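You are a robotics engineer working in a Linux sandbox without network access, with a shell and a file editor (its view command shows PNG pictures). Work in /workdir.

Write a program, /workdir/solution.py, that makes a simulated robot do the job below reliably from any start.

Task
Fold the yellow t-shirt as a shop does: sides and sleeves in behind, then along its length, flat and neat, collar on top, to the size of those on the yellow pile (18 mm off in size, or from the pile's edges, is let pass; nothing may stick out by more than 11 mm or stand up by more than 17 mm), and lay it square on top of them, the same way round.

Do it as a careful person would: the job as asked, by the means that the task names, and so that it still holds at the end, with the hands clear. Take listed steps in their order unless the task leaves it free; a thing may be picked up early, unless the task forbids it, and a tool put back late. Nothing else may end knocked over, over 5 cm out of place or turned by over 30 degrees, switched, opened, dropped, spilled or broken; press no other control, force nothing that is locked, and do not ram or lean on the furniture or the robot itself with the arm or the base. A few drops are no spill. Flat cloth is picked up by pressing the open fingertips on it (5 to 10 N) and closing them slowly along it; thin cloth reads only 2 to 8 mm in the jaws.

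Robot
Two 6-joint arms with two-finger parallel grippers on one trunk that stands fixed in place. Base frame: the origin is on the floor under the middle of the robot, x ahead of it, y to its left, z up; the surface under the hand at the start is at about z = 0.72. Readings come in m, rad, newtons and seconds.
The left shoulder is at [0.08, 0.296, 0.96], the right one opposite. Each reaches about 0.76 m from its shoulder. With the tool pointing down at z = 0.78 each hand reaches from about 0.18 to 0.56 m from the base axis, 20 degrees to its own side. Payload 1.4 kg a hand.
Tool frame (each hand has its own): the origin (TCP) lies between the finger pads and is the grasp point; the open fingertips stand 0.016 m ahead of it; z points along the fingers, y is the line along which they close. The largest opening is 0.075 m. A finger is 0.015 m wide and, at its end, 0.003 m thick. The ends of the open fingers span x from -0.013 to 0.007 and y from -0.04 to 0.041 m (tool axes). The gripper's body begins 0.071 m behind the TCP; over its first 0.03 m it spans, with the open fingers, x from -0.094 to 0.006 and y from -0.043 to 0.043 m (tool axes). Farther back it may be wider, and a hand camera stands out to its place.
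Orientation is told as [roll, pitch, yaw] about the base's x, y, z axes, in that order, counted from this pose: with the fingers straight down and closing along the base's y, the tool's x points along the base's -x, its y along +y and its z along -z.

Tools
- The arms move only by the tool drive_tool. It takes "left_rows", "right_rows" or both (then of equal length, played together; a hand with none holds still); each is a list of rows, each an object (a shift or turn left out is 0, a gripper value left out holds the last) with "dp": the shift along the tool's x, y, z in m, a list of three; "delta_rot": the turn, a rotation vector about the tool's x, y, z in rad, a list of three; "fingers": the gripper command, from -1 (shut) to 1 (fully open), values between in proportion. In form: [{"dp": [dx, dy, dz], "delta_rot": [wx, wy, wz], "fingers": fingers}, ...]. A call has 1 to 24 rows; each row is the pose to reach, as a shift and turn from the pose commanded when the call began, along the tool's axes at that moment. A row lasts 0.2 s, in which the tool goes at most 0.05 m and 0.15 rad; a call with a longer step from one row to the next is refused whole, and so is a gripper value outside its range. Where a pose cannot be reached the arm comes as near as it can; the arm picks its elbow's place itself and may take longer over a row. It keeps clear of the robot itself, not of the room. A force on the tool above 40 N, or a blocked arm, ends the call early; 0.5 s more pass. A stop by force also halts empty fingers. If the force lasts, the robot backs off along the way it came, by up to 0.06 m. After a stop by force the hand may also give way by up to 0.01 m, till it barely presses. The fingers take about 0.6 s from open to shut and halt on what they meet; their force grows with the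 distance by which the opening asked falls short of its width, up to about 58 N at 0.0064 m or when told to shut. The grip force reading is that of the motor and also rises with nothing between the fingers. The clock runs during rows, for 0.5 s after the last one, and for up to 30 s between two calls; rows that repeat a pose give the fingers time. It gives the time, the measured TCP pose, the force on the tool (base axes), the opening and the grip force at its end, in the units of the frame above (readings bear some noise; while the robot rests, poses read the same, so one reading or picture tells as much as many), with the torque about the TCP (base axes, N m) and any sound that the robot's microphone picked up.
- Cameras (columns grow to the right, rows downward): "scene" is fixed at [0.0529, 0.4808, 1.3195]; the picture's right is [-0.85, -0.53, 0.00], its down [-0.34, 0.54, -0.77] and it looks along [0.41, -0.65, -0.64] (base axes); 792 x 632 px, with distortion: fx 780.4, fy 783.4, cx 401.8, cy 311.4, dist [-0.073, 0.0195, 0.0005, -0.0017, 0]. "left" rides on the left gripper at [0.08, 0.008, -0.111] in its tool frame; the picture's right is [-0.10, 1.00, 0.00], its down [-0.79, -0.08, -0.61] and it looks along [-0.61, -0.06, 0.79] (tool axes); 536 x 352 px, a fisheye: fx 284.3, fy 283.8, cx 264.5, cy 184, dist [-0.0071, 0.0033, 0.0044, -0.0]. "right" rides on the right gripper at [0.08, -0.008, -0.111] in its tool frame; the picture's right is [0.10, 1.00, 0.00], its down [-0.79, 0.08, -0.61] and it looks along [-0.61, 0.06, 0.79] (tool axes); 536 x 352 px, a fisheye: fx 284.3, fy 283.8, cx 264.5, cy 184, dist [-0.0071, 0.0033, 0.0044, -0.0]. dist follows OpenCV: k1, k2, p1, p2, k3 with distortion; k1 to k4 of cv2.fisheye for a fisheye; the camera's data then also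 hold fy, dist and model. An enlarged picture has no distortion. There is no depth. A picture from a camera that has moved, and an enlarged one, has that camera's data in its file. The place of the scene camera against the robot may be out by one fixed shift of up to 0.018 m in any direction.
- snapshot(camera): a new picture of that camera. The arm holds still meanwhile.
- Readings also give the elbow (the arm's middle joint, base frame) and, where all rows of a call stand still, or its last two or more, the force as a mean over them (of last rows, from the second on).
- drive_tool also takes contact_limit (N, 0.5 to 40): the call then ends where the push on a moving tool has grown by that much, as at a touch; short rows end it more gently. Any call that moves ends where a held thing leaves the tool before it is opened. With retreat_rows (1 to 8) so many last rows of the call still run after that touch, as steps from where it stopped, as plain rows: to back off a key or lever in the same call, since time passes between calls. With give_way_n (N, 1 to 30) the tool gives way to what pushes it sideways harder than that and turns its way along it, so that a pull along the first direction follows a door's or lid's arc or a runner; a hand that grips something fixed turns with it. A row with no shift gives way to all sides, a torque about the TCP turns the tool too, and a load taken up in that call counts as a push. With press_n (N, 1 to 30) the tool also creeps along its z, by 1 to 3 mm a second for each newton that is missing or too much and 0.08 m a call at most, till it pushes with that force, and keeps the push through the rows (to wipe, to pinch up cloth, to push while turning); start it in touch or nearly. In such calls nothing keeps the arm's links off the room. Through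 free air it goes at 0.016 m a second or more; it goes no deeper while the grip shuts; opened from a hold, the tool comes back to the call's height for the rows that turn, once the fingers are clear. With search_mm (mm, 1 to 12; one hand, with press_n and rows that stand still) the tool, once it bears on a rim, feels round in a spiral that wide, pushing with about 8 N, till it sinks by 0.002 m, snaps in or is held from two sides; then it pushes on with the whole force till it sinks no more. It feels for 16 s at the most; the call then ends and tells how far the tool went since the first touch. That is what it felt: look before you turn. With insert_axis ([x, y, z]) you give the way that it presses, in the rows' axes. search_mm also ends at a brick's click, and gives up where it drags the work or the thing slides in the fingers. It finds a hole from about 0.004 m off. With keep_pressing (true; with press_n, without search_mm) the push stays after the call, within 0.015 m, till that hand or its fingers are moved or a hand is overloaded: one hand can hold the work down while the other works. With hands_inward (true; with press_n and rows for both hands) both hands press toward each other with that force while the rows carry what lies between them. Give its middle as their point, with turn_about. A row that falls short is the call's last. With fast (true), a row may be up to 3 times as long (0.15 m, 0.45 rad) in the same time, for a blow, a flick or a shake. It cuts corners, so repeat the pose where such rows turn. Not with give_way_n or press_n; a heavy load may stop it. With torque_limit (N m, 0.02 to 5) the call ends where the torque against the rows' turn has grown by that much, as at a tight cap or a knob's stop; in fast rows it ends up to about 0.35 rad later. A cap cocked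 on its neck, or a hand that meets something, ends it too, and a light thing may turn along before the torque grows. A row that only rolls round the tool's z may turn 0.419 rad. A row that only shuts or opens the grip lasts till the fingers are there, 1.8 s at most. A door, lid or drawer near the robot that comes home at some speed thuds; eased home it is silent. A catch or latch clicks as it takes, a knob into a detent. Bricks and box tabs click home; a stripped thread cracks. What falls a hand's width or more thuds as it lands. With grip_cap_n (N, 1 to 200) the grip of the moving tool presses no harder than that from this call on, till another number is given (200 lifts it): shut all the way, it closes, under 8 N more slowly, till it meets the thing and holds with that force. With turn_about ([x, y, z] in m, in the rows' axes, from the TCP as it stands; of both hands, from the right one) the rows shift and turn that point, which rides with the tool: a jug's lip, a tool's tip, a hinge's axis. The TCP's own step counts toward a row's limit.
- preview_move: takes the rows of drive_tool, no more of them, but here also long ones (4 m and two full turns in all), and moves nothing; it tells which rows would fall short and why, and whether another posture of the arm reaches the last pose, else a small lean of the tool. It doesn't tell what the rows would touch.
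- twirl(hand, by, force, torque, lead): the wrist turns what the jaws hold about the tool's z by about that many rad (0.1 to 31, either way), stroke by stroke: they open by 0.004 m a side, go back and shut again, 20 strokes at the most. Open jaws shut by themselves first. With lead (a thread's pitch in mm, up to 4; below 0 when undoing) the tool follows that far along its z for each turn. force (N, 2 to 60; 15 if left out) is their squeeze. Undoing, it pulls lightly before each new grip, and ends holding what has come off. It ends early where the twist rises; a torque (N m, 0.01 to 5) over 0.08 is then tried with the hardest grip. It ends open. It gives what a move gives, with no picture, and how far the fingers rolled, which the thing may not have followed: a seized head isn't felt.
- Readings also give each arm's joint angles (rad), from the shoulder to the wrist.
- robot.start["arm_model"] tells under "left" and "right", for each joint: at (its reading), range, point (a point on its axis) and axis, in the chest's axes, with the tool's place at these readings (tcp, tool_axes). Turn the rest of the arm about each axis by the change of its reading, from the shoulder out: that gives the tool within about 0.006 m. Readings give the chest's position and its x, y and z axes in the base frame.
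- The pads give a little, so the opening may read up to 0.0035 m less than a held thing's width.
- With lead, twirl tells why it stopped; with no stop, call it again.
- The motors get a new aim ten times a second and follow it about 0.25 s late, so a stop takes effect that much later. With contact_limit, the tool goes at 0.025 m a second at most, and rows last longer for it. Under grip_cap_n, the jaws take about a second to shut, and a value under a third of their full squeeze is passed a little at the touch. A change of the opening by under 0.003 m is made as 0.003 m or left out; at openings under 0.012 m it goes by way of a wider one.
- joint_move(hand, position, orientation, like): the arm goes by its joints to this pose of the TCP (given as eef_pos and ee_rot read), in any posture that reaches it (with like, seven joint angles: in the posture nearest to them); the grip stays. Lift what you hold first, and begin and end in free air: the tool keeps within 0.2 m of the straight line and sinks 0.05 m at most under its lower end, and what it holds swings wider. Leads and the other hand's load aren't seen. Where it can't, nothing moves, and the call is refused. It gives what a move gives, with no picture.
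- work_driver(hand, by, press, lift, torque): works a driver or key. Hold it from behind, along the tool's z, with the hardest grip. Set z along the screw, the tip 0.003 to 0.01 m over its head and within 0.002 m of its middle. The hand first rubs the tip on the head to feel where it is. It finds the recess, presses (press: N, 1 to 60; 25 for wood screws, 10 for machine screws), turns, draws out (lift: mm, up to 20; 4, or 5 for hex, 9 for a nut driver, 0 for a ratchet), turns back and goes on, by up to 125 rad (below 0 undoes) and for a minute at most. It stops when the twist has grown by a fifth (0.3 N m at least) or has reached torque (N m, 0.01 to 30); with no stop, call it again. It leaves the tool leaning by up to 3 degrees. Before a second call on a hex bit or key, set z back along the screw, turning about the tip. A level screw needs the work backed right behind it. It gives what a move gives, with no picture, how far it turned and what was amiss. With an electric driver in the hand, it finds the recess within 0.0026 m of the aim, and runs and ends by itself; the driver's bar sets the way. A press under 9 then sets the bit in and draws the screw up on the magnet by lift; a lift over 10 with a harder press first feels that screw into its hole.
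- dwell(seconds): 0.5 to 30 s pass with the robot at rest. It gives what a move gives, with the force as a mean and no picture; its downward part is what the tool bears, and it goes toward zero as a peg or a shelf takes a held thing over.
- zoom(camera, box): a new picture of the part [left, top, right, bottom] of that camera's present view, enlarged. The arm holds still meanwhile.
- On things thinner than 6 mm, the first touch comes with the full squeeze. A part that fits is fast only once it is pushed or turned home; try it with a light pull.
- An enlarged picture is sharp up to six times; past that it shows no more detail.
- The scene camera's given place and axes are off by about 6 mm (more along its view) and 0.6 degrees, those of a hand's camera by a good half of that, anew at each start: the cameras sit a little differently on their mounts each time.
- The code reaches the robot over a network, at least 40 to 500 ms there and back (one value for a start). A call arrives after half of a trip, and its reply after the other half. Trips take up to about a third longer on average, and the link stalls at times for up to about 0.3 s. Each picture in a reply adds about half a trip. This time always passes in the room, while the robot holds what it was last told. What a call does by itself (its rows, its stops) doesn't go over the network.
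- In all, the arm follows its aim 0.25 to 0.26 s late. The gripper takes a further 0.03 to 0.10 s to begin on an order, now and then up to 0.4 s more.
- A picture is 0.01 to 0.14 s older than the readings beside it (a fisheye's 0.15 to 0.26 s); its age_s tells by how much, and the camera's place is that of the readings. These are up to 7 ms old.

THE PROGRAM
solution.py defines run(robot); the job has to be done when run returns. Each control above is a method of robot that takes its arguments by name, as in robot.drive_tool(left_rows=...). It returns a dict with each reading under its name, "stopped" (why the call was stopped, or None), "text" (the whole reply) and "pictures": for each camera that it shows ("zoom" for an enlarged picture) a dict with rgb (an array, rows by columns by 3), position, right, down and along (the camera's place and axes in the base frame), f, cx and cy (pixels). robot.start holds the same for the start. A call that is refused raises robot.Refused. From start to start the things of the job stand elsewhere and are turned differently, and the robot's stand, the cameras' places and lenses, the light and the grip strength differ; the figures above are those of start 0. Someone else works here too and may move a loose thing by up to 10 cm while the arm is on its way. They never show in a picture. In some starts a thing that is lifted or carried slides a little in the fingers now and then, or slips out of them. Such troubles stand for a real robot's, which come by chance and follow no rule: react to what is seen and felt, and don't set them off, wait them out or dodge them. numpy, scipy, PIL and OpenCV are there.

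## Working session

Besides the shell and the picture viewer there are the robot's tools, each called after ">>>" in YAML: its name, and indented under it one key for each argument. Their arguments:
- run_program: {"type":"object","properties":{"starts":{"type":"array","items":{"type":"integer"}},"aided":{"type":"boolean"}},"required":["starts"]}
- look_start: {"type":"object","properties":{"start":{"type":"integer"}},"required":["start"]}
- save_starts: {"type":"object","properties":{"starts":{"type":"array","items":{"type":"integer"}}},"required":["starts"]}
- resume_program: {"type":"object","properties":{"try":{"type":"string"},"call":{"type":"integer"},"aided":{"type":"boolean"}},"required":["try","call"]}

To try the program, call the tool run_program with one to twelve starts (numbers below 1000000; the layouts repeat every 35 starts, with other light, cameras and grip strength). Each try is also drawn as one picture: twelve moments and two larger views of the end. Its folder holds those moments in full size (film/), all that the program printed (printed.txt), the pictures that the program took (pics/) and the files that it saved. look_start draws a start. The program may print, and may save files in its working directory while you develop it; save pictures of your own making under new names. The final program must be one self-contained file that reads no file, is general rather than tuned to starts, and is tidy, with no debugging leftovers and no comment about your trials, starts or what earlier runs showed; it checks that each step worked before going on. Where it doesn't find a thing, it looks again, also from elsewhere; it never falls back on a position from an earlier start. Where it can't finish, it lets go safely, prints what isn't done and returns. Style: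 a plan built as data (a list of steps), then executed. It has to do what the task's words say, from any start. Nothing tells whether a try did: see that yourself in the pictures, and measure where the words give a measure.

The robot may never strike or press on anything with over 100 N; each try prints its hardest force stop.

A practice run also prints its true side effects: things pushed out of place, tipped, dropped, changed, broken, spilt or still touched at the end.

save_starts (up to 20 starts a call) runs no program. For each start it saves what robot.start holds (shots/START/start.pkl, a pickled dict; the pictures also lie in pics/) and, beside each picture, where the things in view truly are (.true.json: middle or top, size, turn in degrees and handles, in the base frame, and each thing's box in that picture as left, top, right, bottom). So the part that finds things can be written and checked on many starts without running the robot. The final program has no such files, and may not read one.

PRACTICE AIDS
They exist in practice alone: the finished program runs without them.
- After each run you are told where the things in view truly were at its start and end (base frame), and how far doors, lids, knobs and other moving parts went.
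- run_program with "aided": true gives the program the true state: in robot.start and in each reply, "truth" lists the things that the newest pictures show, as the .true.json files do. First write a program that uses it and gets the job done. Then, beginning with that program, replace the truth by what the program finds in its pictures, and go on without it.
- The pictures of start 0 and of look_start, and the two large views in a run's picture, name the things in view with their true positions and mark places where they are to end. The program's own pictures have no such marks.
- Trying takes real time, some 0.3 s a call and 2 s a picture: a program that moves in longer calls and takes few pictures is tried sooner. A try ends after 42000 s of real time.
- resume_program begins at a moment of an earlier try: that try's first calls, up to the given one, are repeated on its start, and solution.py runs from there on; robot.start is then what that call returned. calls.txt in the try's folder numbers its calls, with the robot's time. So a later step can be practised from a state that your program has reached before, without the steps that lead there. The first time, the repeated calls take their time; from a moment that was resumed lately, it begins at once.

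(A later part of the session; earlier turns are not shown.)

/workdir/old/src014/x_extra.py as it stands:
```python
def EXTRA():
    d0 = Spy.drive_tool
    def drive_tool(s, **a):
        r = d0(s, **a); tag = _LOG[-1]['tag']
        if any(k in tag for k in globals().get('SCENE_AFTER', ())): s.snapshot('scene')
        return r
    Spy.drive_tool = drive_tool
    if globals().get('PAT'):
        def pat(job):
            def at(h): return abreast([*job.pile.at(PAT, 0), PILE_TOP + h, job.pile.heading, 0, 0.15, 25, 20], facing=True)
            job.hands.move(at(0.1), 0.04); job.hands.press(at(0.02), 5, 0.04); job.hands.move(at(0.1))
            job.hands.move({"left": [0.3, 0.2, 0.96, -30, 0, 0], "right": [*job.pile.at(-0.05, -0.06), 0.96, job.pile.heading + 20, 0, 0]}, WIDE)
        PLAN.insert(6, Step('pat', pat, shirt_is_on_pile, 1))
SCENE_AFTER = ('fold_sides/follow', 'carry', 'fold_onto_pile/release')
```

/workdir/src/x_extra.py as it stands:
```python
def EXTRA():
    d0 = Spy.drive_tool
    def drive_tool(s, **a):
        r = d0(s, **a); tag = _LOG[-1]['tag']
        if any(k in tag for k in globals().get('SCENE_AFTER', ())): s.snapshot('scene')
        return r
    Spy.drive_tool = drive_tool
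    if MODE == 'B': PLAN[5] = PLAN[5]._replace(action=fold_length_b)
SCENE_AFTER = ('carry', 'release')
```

View /workdir/v/m.jpg

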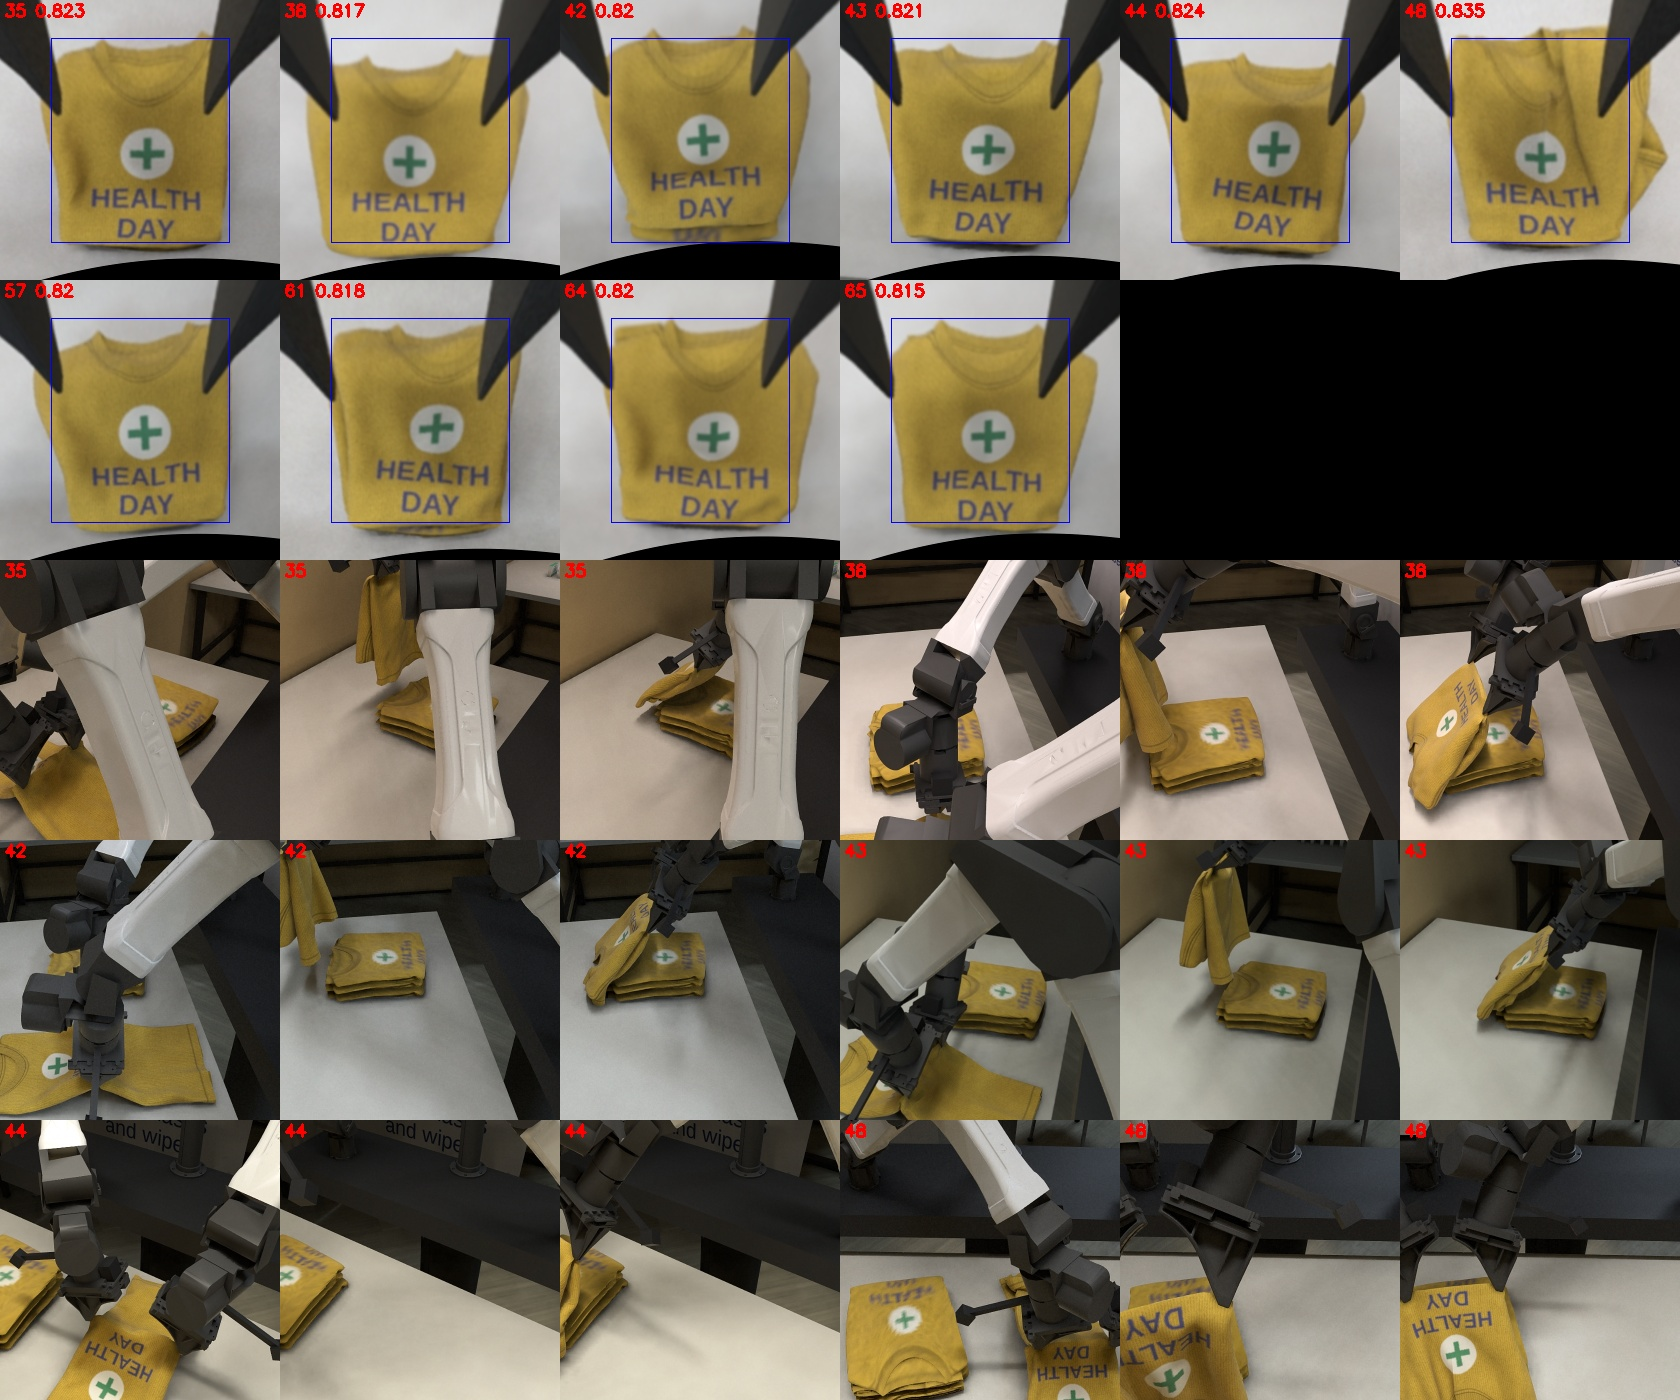

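```bash
cd /workdir; ls; ls src old old/src014; wc -l src/*.py; cat build.py mk8.py
```

```text
build.py
cal1.py
cal2.py
cal3.py
cal4.py
cal5.py
cam.py
d2.py
dry.py
e1.py
e2.py
e3.py
e4.py
e5.py
e6.py
fake.py
kin.py
lg.py
lib0.py
lib1.py
lib2.py
mk5.py
mk6.py
mk7.py
mk8.py
mkvar.py
mont.py
off.py
old
p1.py
p2.py
p3.py
pics
pl1.py
r1.py
r2.py
r3.py
r4.py
r5.py
r6.py
rep.py
runs
seg.py
shots
solution.py
src
start0
t1.py
t10.py
t11.py
t12.py
t13.py
t2.py
t3.py
t4.py
t5.py
t6.py
t7.py
t8.py
t9.py
tfake.py
tmp
truths.py
v
vis0.py
w1.py
old:
src014

old/src014:
a_geom.py
b_vision.py
c_shapes.py
d_move.py
e_job.py
x_extra.py
z_dev.py

src:
a_geom.py
b_vision.py
c_shapes.py
d_move.py
e_job.py
x_extra.py
x_ghost.py
z_dev.py
  166 src/a_geom.py
  197 src/b_vision.py
   36 src/c_shapes.py
  114 src/d_move.py
  374 src/e_job.py
    9 src/x_extra.py
   28 src/x_ghost.py
   60 src/z_dev.py
  984 total
from cam import truth
PARTS=['a_geom','b_vision','c_shapes','d_move','e_job']
def source(): return ''.join(open(f'/workdir/src/{p}.py').read().rstrip('\n')+'\n' for p in PARTS)
def build(V=None,extra='',out='solution.py'):
    s=source()
    if V is not None:
        K={}
        for k,v in V.items():
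            if k is None: K[None]=v; continue
            c=[x for x in truth(k%35) if 'neck' in x][0]['centre']; K[round(c[0],3),round(c[1],3)]=v
        assert len(K)==len(V)
        s+=open('/workdir/src/z_dev.py').read()+'VAR='+repr(K)+'\n'+extra
    open('/workdir/'+out,'w').write(s)
if __name__=='__main__': build()
from build import *
G=lambda m,i,o,f,s:dict(MODE=m,GRIP_IN=i,GRIP_OPENING=o,GRIP_FORCE=f,GRIP_SWING=s)
V={0:G('A',.035,.045,10,0),1:G('A',.02,.06,10,12),3:G('A',.03,.075,10,8),4:G('A',.045,.06,15,0),5:G('A',.028,.045,10,8),7:G('A',.02,.06,6,12),8:G('A',.035,.045,6,0),
   13:G('B',.04,.045,10,0),16:G('B',.045,.06,10,0),26:G('B',.025,.06,10,-10),30:G('B',.04,.045,18,0),44:G('B',.03,.06,6,-6)}
for i,s in enumerate(V): V[s].update(FLAP_TOE=[0,40][i%2],FLAP_ARC=[.75,.6][i//2%2],RETURN_FORCE=[12,20][i//3%2])
build(V,open('src/x_extra.py').read()); print(list(V))
```

```bash
cd /workdir; cat src/a_geom.py src/b_vision.py
```

```text
"""Fold the yellow t-shirt as a shop does and lay it on the yellow pile.

The shirt is turned on the table till both hands reach its left side, pinched there, lifted and laid
down in a zigzag, which folds both sides in behind. The strip is turned back, pinched across its
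middle and laid on the pile, which is drawn within reach for that and pushed back afterwards.
"""
from collections import namedtuple

import cv2
import numpy as np
from scipy.interpolate import PchipInterpolator, RBFInterpolator
from scipy.spatial.transform import Rotation

HANDS = ("left", "right")
TABLE = 0.72                          # height of the table top
TOOL_DOWN = np.diag([-1.0, 1.0, -1.0])
FINGERTIP = 0.016                     # how far the fingertips stand ahead of the TCP
WIDE = 0.075                          # the largest opening


class Trouble(Exception):
    """A step did not work."""


# ---------------------------------------------------------------- geometry
# A pose is (x, y, z, yaw, tilt, lean) of the fingertips, in m and degrees. The fingers close across
# the yaw; tilt swings them forward along it, lean to its right. The camera rides behind them.

def unit(degrees):
    return np.array([np.cos(np.radians(degrees)), np.sin(np.radians(degrees))])


def bearing(vector):
    return np.degrees(np.arctan2(vector[1], vector[0]))


def skew(v):
    return np.array([[0, -v[2], v[1]], [v[2], 0, -v[0]], [-v[1], v[0], 0]])


def turned(rotvec):
    return cv2.Rodrigues(np.asarray(rotvec, float))[0]


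def rotvec(matrix):
    return cv2.Rodrigues(matrix)[0].ravel()


def squared_up(axes):
    u, _, vt = np.linalg.svd(np.array(axes, float).T)
    return u @ vt


def tool_axes(yaw, tilt, lean):
    yaw, tilt, lean = np.radians([yaw, tilt, lean])
    return turned([0, 0, yaw]) @ turned([-lean, 0, 0]) @ turned([0, -tilt, 0]) @ TOOL_DOWN


def eased(count):
    """Fractions of a way, one for each row, slow at both ends."""
    t = np.arange(1, count + 1) / count
    return t - 0.8 * np.sin(2 * np.pi * t) / (2 * np.pi)


def curve(waypoints, count):
    """Rows along a smooth curve through waypoints that begin with x, y, z."""
    waypoints = np.array(waypoints, float)
    way = np.r_[0, np.cumsum(np.linalg.norm(np.diff(waypoints[:, :3], axis=0), axis=1) + 1e-4)]
    return PchipInterpolator(way / way[-1], waypoints)(eased(count))


# ---------------------------------------------------------------- arms
# An arm's error is what its readings leave out: six joint offsets (rad) and a shift (m).

ERROR_SPREAD = np.r_[np.radians([0.8, 0.5, 0.6, 2.0, 1.8, 2.2]), 0.003, 0.003, 0.005]
PLAY = np.r_[np.radians([0.1, 0.1, 0.15, 0.7, 0.5, 0.4]), 0.0015, 0.0015, 0.002]
JOINTS = [0, 1, 3, 4, 5, 6]           # the seventh listed joint is fixed


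class Arm:
    """One arm's kinematics, its latest readings and its estimated error."""

    def __init__(self, hand, start):
        model, chest = start["arm_model"][hand], np.array(start["chest position"])
        axes = np.array(model["axis"])[JOINTS]
        self.hand = hand
        self.zero = np.array(model["at"])[JOINTS]
        self.points = np.array(model["point"])[JOINTS] + chest
        self.axes = axes / np.linalg.norm(axes, axis=1, keepdims=True)
        self.zero_axes = squared_up(model["tool_axes"])
        self.zero_tip = np.array(model["tcp"]) + chest + self.zero_axes[:, 2] * FINGERTIP
        self.limits = np.array(model["range"])[JOINTS] + [0.07, -0.07]
        self.limits[2, 0] = 0.72      # a nearly straight elbow misreads forces
        self.usual_error = np.zeros(9)
        self.error = np.zeros(9)
        self.read(start)
        self.pose = np.r_[self.tip(), np.degrees(start[hand + "_ee_rot"][2]), 0, 0]

    def read(self, reply):
        self.tcp = np.array(reply[self.hand + "_eef_pos"])
        self.rotation = Rotation.from_euler("xyz", reply[self.hand + "_ee_rot"]).as_matrix() @ TOOL_DOWN
        self.joints = np.array(reply[self.hand + "_joint angles"])[JOINTS]
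        self.opening = reply[self.hand + "_opening"]

    def forward(self, joints):
        """Fingertip, tool axes, and how a turn of each joint shifts and turns the fingertip."""
        rotation, shift, points, axes = np.eye(3), np.zeros(3), np.zeros((6, 3)), np.zeros((6, 3))
        for i in range(6):
            points[i], axes[i] = rotation @ self.points[i] + shift, rotation @ self.axes[i]
            rotation = rotation @ turned(self.axes[i] * (joints[i] - self.zero[i]))
            shift = points[i] - rotation @ self.points[i]
        tip = rotation @ self.zero_tip + shift
        return tip, rotation @ self.zero_axes, np.vstack([np.cross(axes, tip - points).T, axes.T])

    def error_effect(self, joints, point=None):
        """The matrix that takes an error to the shift and turn of the fingertip, or of a point on the hand."""
        tip, _, effect = self.forward(joints)
        if point is not None:
            effect[:3] -= skew(point - tip) @ effect[3:]
        return np.hstack([effect, np.eye(6, 3)])

    def slip(self, joints):
        """The shift and turn from the fingertips as read to the true ones. Heights are taken as read."""
        return self.error_effect(joints) @ self.error * [1, 1, 0, 1, 1, 1]

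    def tip(self):
        return self.tcp + self.rotation[:, 2] * FINGERTIP + self.slip(self.joints)[:3]

    def inverse(self, tip, rotation, joints):
        """Joints that put the fingertips there, with the nearest orientation that the arm can take."""
        weight = np.r_[1, 1, 1, 0.02, 0.02, 0.02]
        for _ in range(30):
            now, axes, effect = self.forward(joints)
            miss, effect, free = weight * np.r_[tip - now, rotvec(rotation @ axes.T)], weight[:, None] * effect, np.ones(6, bool)
            for _ in range(3):
                step = np.linalg.solve((effect * free).T @ (effect * free) + 2e-5 * np.eye(6), (effect * free).T @ miss)
                stuck = free & np.where(step < 0, joints <= self.limits[:, 0], joints >= self.limits[:, 1])
                if not stuck.any():
                    break
                free &= ~stuck
            size = np.abs(step).max()
            joints = np.clip(joints + step * min(1, 0.3 / max(size, 1e-9)), *self.limits.T)
            if size < 2e-3:
                break
        return joints

    def tilt_needed(self, place, yaw):
        """The least tilt with which the fingertips reach a place on the table, both at one height."""
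        for tilt in range(0, 42, 3):
            axes = tool_axes(yaw, tilt, 0)
            reached = self.forward(self.inverse(np.r_[place, TABLE + 0.04], axes, self.zero))[1]
            if np.linalg.norm(rotvec(axes @ reached.T)) < 0.015:
                break
        return tilt

    def aims(self, poses):
        """The TCP places and tool axes to command so that the fingertips truly take these poses."""
        aims, joints = [], self.joints
        for pose in poses:
            slip = self.slip(joints)
            tip = pose[:3] - slip[:3]
            joints = self.inverse(tip, turned(-slip[3:]) @ tool_axes(*pose[3:]), joints)
            axes = self.forward(joints)[1]
            aims.append((tip - axes[:, 2] * FINGERTIP, axes))
        return aims


# ---------------------------------------------------------------- seeing

BADGE_RADIUS = 0.030
SLACK = 0.007                         # how far cloth usually lies from its ideal outline


class Picture:
    """A hand camera's picture with the table's colour as white, and the arm's posture at the time."""

    def __init__(self, data, arm):
        image = cv2.GaussianBlur(data["rgb"].astype(np.float32), (0, 0), 0.8) + 3
        few = image[::4, ::4].reshape(-1, 3)
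        palest = few.min(1)
        self.image = image / np.median(few[palest >= np.percentile(palest, 90)], 0)
        self.focal, self.middle = np.array([data["f"], data["fy"]]), np.array([data["cx"], data["cy"]])
        self.lens = np.r_[np.array(data["dist"])[3::-1], 1]
        self.axes, self.place = squared_up([data["right"], data["down"], data["along"]]), np.array(data["position"])
        self.arm, self.effect = arm, arm.error_effect(arm.joints, self.place)
        self.error = arm.usual_error

    def camera(self):
        slip = self.effect @ self.error
        return self.place + slip[:3], turned(slip[3:]) @ self.axes

    def pixels(self, points):
        place, axes = self.camera()
        seen = (points - place) @ axes
        aside = np.hypot(seen[..., 0], seen[..., 1]) + 1e-9
        angle = np.arctan2(aside, seen[..., 2])
        return self.middle + self.focal * seen[..., :2] * (angle * np.polyval(self.lens, angle ** 2) / aside)[..., None]

    def rays(self, pixels):
        """Directions in the camera's axes."""
        flat = (pixels - self.middle) / self.focal
        angle = radius = np.linalg.norm(flat, axis=1) + 1e-9
        for _ in range(3):
            angle = radius / np.polyval(self.lens, angle ** 2)
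        return np.c_[flat * (np.sin(angle) / radius)[:, None], np.cos(angle)]

    def colours(self, pixels):
        """At a grid of pixels: yellowness, whether it is yellow cloth, whether it is white."""
        colour = cv2.remap(self.image, pixels.astype(np.float32), None, cv2.INTER_LINEAR)
        red, green, blue = np.moveaxis(colour, -1, 0)
        tint = green - blue
        cloth = (tint > 0.42 * green) & (green > 0.2) & (red < 1.45 * green)
        return tint, cloth, (np.abs(tint) < 0.22 * green) & (green > 0.36)

    def edges(self, points, normals, reach):
        """Where cloth gives way to white along each normal: found or not, the pixel, and metres per pixel."""
        count, steps = 41, np.linspace(-reach, reach, 41)
        pixels = self.pixels(points[:, None] + normals[:, None] * steps[:, None])
        tint, cloth, white = self.colours(pixels)
        pitch = np.linalg.norm(pixels[:, -1] - pixels[:, 0], axis=1) / (count - 1) + 1e-3
        wide = np.clip(np.round(3 / pitch), 1, 9).astype(int)
        narrow, line = np.maximum(wide // 3, 1), np.arange(len(points))

        def at(values, offset):
            return values[line[:, None], np.clip(np.arange(count) + offset[:, None], 0, count - 1)]

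        fall = (at(tint, -narrow) - at(tint, narrow)) * (1 - 0.3 * np.abs(steps) / reach)
        fall *= at(cloth, -wide) & (at(tint, wide) < 0.3 * at(tint, -wide)) & at(white, 2 * wide)
        best = fall.argmax(1)
        found = (fall[line, best] > 0.02) & (best > 0) & (best < count - 1)
        return found, pixels[line, best], (steps[1] - steps[0]) / pitch


class Shape:
    """A thing's outline, with its white badge if that shows, as edge points in its own axes.

    u runs toward the collar and v to the left of that. corners: rows of u, v, z, clockwise. top: the height
    of the upper face. rough: how far the edges' height may be out. Cloth warps as its anchors shift.
    """

    def __init__(self, corners, top, rough, badge=None, anchors=(), keep=None, tall=False):
        self.corners, self.top, self.rough, self.badge, self.tall = np.array(corners, float), top, rough, badge, tall
        self.anchors = np.array(anchors, float).reshape(-1, 2)
        self.blend = RBFInterpolator(self.anchors, np.eye(len(anchors))) if anchors else lambda points: np.zeros((len(points), 0))
        edge = []
        for a, b in zip(self.corners, np.roll(self.corners, -1, 0)):
            length = np.linalg.norm(b[:2] - a[:2])
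            if length > 0.015:
                normal = np.array([a[1] - b[1], b[0] - a[0], 0]) / length
                edge += [(a + (b - a) * k / length, normal, False) for k in np.linspace(0.006, length - 0.006, int(length / 0.012))]
        if badge:
            edge += [(np.r_[badge + BADGE_RADIUS * unit(angle), top], np.r_[-unit(angle), 0], True) for angle in range(0, 360, 18)]
        edge = [e for e in edge if keep is None or keep(e[0])]
        self.points, self.normals, self.on_badge = (np.array(column) for column in zip(*edge))
        self.shares = self.blend(self.points[:, :2])
        self.give = (self.shares[:, :, None] * self.normals[:, None, :2]).reshape(len(edge), self.anchors.size)

    def stencil(self, heading, cell):
        """A top view for matching: positive on cloth, negative on the badge and just outside."""
        half = int((np.linalg.norm(self.corners[:, :2], axis=1).max() + 0.03) / cell)
        axes = np.array([unit(heading), unit(heading + 90)]) / cell
        inside = np.zeros((2 * half + 1, 2 * half + 1), np.float32)
        cv2.fillPoly(inside, [np.int32(np.round(self.corners[:, :2] @ axes + half))], 1)
        stencil = 2 * inside - cv2.dilate(inside, np.ones((9, 9)))
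        if self.badge:
            cv2.circle(stencil, tuple(int(k) for k in np.round(self.badge @ axes + half)), int(BADGE_RADIUS / cell), -2, -1)
        return stencil


class Thing:
    """Where a shape lies: its origin, its heading in degrees, and the shifts of its anchors."""

    def __init__(self, shape, place, heading, warp=None):
        self.shape, self.place, self.heading = shape, np.array(place, float), float(heading)
        self.warp = 0 * shape.anchors if warp is None else warp
        self.edge_count, self.agreement = 0, 0.0

    def at(self, u, v):
        u, v = (u, v) + self.shape.blend([[u, v]])[0] @ self.warp
        return self.place + u * unit(self.heading) + v * unit(self.heading + 90)

    def outline(self):
        axes = turned([0, 0, np.radians(self.heading)]).T
        points = self.shape.points + self.shape.shares @ self.warp @ np.eye(2, 3)
        return points @ axes + np.r_[self.place, 0], self.shape.normals @ axes


def search(pictures, shape, area, headings):
    """The best match of a shape, its origin within an area (x from, x to, y from, y to), in a top view."""
    cell = 0.006
    stencils = [shape.stencil(heading, cell) for heading in headings]
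    margin = len(stencils[0]) // 2 * cell
    x, y = np.meshgrid(np.arange(area[0] - margin, area[1] + margin + cell, cell), np.arange(area[2] - margin, area[3] + margin + cell, cell))
    votes = np.zeros(x.shape, np.float32)
    for picture in pictures:
        _, cloth, white = picture.colours(picture.pixels(np.dstack([x, y, np.full(x.shape, shape.top)])))
        votes += cloth.astype(np.float32) - white
    matches = [cv2.minMaxLoc(cv2.matchTemplate(np.clip(votes, -1, 1), stencil, cv2.TM_CCORR)) for stencil in stencils]
    best = int(np.argmax([match[1] for match in matches]))
    return Thing(shape, np.array([area[0], area[2]]) + cell * np.array(matches[best][3]), headings[best])


def fit(pictures, guess, doubt=0.05, arm_doubt=PLAY, reaches=(0.045, 0.03, 0.018, 0.01, 0.008)):
    """Move a thing's outline onto the edges in the pictures, and refine the arms' errors with it.

    The unknowns are the thing's place, heading and warp, an error for each arm and some play for each picture.
    """
    shape, size = guess.shape, 3 + guess.warp.size
    spread = np.r_[doubt, doubt, doubt * 4, np.full(guess.warp.size, SLACK), np.tile(arm_doubt, 2), np.tile(PLAY, len(pictures))]
    slots = [(size + 9 * HANDS.index(p.arm.hand) + np.arange(9), size + 18 + 9 * i + np.arange(9)) for i, p in enumerate(pictures)]
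    unknown = np.zeros(len(spread))

    def apply():
        for picture, (shared, own) in zip(pictures, slots):
            picture.error = picture.arm.usual_error + unknown[shared] + unknown[own]
        return Thing(shape, guess.place + unknown[:2], guess.heading + np.degrees(unknown[2]), guess.warp + unknown[3:size].reshape(-1, 2))

    def slant(picture, points, normals):
        """How far each edge seems to move inward when it rises by one unit."""
        back = picture.camera()[0] - points
        return (back * normals).sum(1) / back[:, 2]

    def in_sight(picture, points, normals):
        """Grazing views tell nothing, and a tall thing's near sides show its lower layers, not its outline."""
        slants = slant(picture, points, normals)
        steep = np.linalg.norm(picture.camera()[0] - points, axis=1) < 3 * (picture.camera()[0][2] - points[:, 2])
        return steep & (np.abs(slants) * shape.rough < 0.006) & (shape.on_badge | ~((slants > 0.02) & shape.tall))

    thing = apply()
    for reach in reaches:
        points, normals = thing.outline()
        marks = []
        for picture in pictures:
            found, pixels, grain = picture.edges(points, normals, reach)
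            found &= in_sight(picture, points, normals)
            noise = np.sqrt(grain ** 2 + (shape.rough * slant(picture, points, normals)) ** 2 + 0.002 ** 2)
            marks.append((found, picture.rays(pixels[found]), noise[found]))
        for _ in range(2):
            normal_matrix, pull, thing_count = np.diag(spread ** -2.0), unknown * spread ** -2.0, 0
            for picture, (shared, own), (found, rays, noise) in zip(pictures, slots, marks):
                place, axes = picture.camera()
                point, normal, way = points[found], normals[found], rays @ axes.T
                way *= ((point[:, 2] - place[2]) / way[:, 2])[:, None]
                miss = ((place + way - point) * normal).sum(1)
                slide = np.c_[normal[:, :2], -(normal * way).sum(1) / way[:, 2]]
                slope = np.zeros((len(miss), len(unknown)))
                slope[:, :2], slope[:, 3:size] = -normal[:, :2], -shape.give[found]
                slope[:, 2] = -np.cross(place + way - np.r_[thing.place, 0], normal)[:, 2]
                slope[:, shared] = slope[:, own] = np.c_[slide, np.cross(way, slide)] @ picture.effect
                weight = 1 / noise ** 2 / (1 + (miss / np.maximum(1.5 * noise, reach / 4)) ** 2)
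                normal_matrix += (slope.T * weight) @ slope
                pull += (slope.T * weight) @ miss
                thing_count += int((np.abs(miss) < 2 * noise).sum())
            unknown -= np.linalg.solve(normal_matrix, pull)
            thing = apply()
            points, normals = thing.outline()
    wrong = 0
    for picture in pictures:
        _, cloth, white = picture.colours(picture.pixels(points[:, None] + normals[:, None] * np.array([[-0.012], [0.012]])))
        wrong += int(((white[:, 0] | cloth[:, 1]) & in_sight(picture, points, normals) & ~shape.on_badge).sum())
    thing.edge_count, thing.agreement = thing_count, thing_count / max(thing_count + wrong, 1)
    return thing
```

```bash
cd /workdir; cat src/c_shapes.py src/d_move.py
```

```text
# ---------------------------------------------------------------- the shirts

HEM, SHOULDER, NECK = -0.2435, 0.231, 0.2435      # places along the flat shirt, from its middle
WIDTH, LENGTH, PILE_TOP = 0.215, 0.244, TABLE + 0.058
HALF = 0.106
BADGE = 0.1165
COLLAR = [(NECK, 0.071), (0.257, 0.059), (0.2465, 0.038), (0.242, 0.015)]
OPEN_SIDE = [(u, v, TABLE + 0.0035) for u, v in
             [(HEM, 0.184), (0.0515, 0.185), (0.0385, 0.222), (0.1395, 0.286), (0.2155, 0.150)] + COLLAR]
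FOLDED_SIDE = [(HEM, HALF, TABLE + 0.007), (SHOULDER, HALF, TABLE + 0.007)] + OPEN_SIDE[-len(COLLAR):]
PACKET_SIDE = [(-LENGTH / 2, HALF, TABLE + 0.012)] + [(u - NECK + LENGTH / 2, v, z + 0.004) for u, v, z in FOLDED_SIDE[1:]]
OPEN_ANCHORS = [(HEM, 0.184), (0.05, 0.185), (0.14, 0.286)]
FOLDED_ANCHORS = [(HEM, HALF), (0, HALF), (SHOULDER, HALF)]


def joined(left, right=None):
    """An outline from its left and right halves, both given as left ones."""
    return left + [(u, -v, *rest) for u, v, *rest in reversed(right or left)]


FLAT = Shape(joined(OPEN_SIDE), TABLE + 0.006, 0.002, (BADGE, 0))
SHIRT = Shape(FLAT.corners, FLAT.top, 0.002, FLAT.badge, joined(OPEN_ANCHORS) + [(NECK, 0)])
BACK = Shape(joined(FOLDED_SIDE, OPEN_SIDE), TABLE + 0.006, 0.003, None, joined(FOLDED_ANCHORS, OPEN_ANCHORS) + [(NECK, 0)])
STRIP = Shape(joined(FOLDED_SIDE), TABLE + 0.011, 0.004, None, joined(FOLDED_ANCHORS))
COLLAR_END = Shape(STRIP.corners, STRIP.top, 0.004, None, joined(FOLDED_ANCHORS), lambda point: point[0] > 0.13)
HEM_END = Shape(STRIP.corners, STRIP.top, 0.004, None, joined(FOLDED_ANCHORS), lambda point: point[0] < -0.13)
PACKET = Shape(joined(PACKET_SIDE), TABLE + 0.02, 0.005, None, joined([(-LENGTH / 2, HALF), (LENGTH / 2, HALF)]))
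ON_PILE = Shape(PACKET.corners + [0, 0, PILE_TOP - TABLE], PILE_TOP + 0.02, 0.004, (BADGE - NECK + LENGTH / 2, 0),
                PACKET.anchors.tolist(), tall=True)
PILE = Shape([(u, v, TABLE + 0.048) for u, v in [
    (-0.106, 0.090), (-0.052, 0.098), (0.024, 0.103), (0.090, 0.103), (0.123, 0.072), (0.120, -0.050), (0.113, -0.090),
    (0.090, -0.112), (0.0, -0.112), (-0.050, -0.108), (-0.110, -0.099), (-0.114, -0.040), (-0.110, 0.045)]],
    TABLE + 0.053, 0.003, (-0.014, 0.003), tall=True)
PILE_FAR_END = Shape(PILE.corners, PILE.top, 0.003, PILE.badge, keep=lambda point: point[0] > 0.02, tall=True)


# ---------------------------------------------------------------- moving

ROW_SHIFT, ROW_TURN, CALL_ROWS = 0.048, 0.145, 24
HOLDING = 0.0012                      # shut jaws that read wider than this have cloth between them


def finger_command(opening):
    return float(np.clip(2 * opening / WIDE - 1, -1, 1))


def abreast(rows):
    """Both hands' poses from rows of x, y, z, heading, span, swing, toe, left tilt, right tilt.

    The hands stand side by side across the heading, each turned inward by toe; swing brings the fingers of both forward.
    """
    x, y, z, heading, span, swing, toe, *tilts = np.atleast_2d(rows).T
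    pair, paths = Rotation.from_euler("ZY", np.c_[heading, -swing], degrees=True), {}
    for hand, side, tilt in zip(HANDS, (1, -1), tilts):
        out = side * span / 2 * unit(heading + 90)
        yaw, lean, tilt = (pair * Rotation.from_euler("ZY", np.c_[-side * toe, -tilt], degrees=True)).as_euler("ZXY", degrees=True).T
        paths[hand] = np.column_stack([x + out[0], y + out[1], z, yaw, -tilt, -lean])
    return paths


def between(left, right, z):
    """The x, y, z, heading and span with which the hands stand at two places."""
    return [*(left + right) / 2, z, (bearing(left - right) + 90) % 360 - 180, np.linalg.norm(left - right)]


class Hands:
    """Both arms, with their grips and cameras."""

    def __init__(self, robot):
        self.robot = robot
        self.arms = {hand: Arm(hand, robot.start) for hand in HANDS}

    def drive(self, rows, **options):
        try:
            reply = self.robot.drive_tool(**{hand + "_rows": rows[hand] for hand in rows}, **options)
        except self.robot.Refused as refusal:
            raise Trouble(f"a move was refused: {refusal}") from refusal
        for arm in self.arms.values():
            arm.read(reply)
        if reply["stopped"]:
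            raise Trouble(f"a move was stopped: {reply['stopped']}")

    def follow(self, paths, opening=None, **options):
        """Take the fingertips through poses, a row for each, with more rows where a step is too long."""
        arms = [self.arms[hand] for hand in paths]
        stages = [[(arm.tcp, arm.rotation) for arm in arms]]
        for stage in zip(*(arm.aims(np.atleast_2d(paths[arm.hand])) for arm in arms)):
            steps = [(p0, r0, p1 - p0, rotvec(r0.T @ r1)) for (p0, r0), (p1, r1) in zip(stages[-1], stage)]
            count = 1 + int(max(max(np.linalg.norm(shift) / ROW_SHIFT, np.linalg.norm(turn) / ROW_TURN) for *_, shift, turn in steps))
            stages += [[(p0 + shift * k, r0 @ turned(turn * k)) for p0, r0, shift, turn in steps] for k in np.arange(1, count + 1) / count]
        grip = {} if opening is None else {"fingers": finger_command(opening)}
        for arm in arms:
            arm.pose = np.atleast_2d(paths[arm.hand])[-1]
        for first in range(0, len(stages) - 1, CALL_ROWS):
            begin, *chunk = stages[first:first + CALL_ROWS + 1]
            self.drive({arm.hand: [{"dp": (r0.T @ (stage[i][0] - p0)).tolist(), "delta_rot": rotvec(r0.T @ stage[i][1]).tolist(), **grip}
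                                   for stage in chunk] for i, (arm, (p0, r0)) in enumerate(zip(arms, begin))}, **options)
        for arm in arms:
            if np.linalg.norm(arm.tip() - arm.pose[:3]) > 0.03:
                raise Trouble(f"the {arm.hand} hand does not get where it should")

    def move(self, goals, opening=None):
        """Go straight to a pose for each hand, and come to rest gently."""
        begins = {hand: self.now(hand) for hand in goals}
        ways = {hand: np.ravel(goals[hand]) - begins[hand] for hand in goals}
        count = 3 + int(max(max(np.linalg.norm(way[:3]) / 0.028, np.linalg.norm(way[3:]) / 5) for way in ways.values()))
        self.follow({hand: begins[hand] + eased(count)[:, None] * ways[hand] for hand in goals}, opening)

    def now(self, hand):
        return np.r_[self.arms[hand].tip(), self.arms[hand].pose[3:]]

    def shifted(self, hands, shift):
        return {hand: self.now(hand) + np.r_[shift, 0, 0, 0] for hand in hands}

    def press(self, poses, force, opening):
        """Set the open fingertips down at these poses and press."""
        self.move(poses, opening)
        self.drive({hand: [{"dp": [0, 0, 0]}] * 4 for hand in poses}, press_n=force)

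    def slide(self, paths, force, opening):
        """Come down at the start of each path, press, take what lies there along the paths, and rise."""
        self.move({hand: path[0] + [0, 0, 0.07, 0, 0, 0] for hand, path in paths.items()}, opening)
        self.press({hand: path[0] for hand, path in paths.items()}, force, opening)
        self.follow({hand: path[1:] - path[0] + self.now(hand) for hand, path in paths.items()}, press_n=force)
        self.move(self.shifted(paths, [0, 0, 0.07]))

    def pinch(self, poses, opening, force, stages=(0.5, 0)):
        """Pick up flat cloth: press the open fingertips on it and close them slowly."""
        self.press(poses, force, opening)
        self.drive({hand: [{"fingers": finger_command(opening * k)} for k in stages] for hand in poses}, press_n=force)
        self.check_hold()

    def check_hold(self):
        for hand, arm in self.arms.items():
            if arm.opening < HOLDING:
                raise Trouble(f"the {hand} hand holds no cloth")

    def carry(self, paths):
        self.follow(paths)
        self.check_hold()

    def release(self, away, opening=0.03):
        """Open a little, then leave upward and to the side."""
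        leave = np.outer([0, 0.02, 0.04, 0.4, 1], np.r_[away, 0.065, 0, 0, 0])
        self.follow({hand: self.now(hand) + leave for hand in HANDS}, opening)

    def look(self, hands=HANDS):
        return [Picture(self.robot.snapshot(camera=hand)["pictures"][hand], self.arms[hand]) for hand in hands]
```

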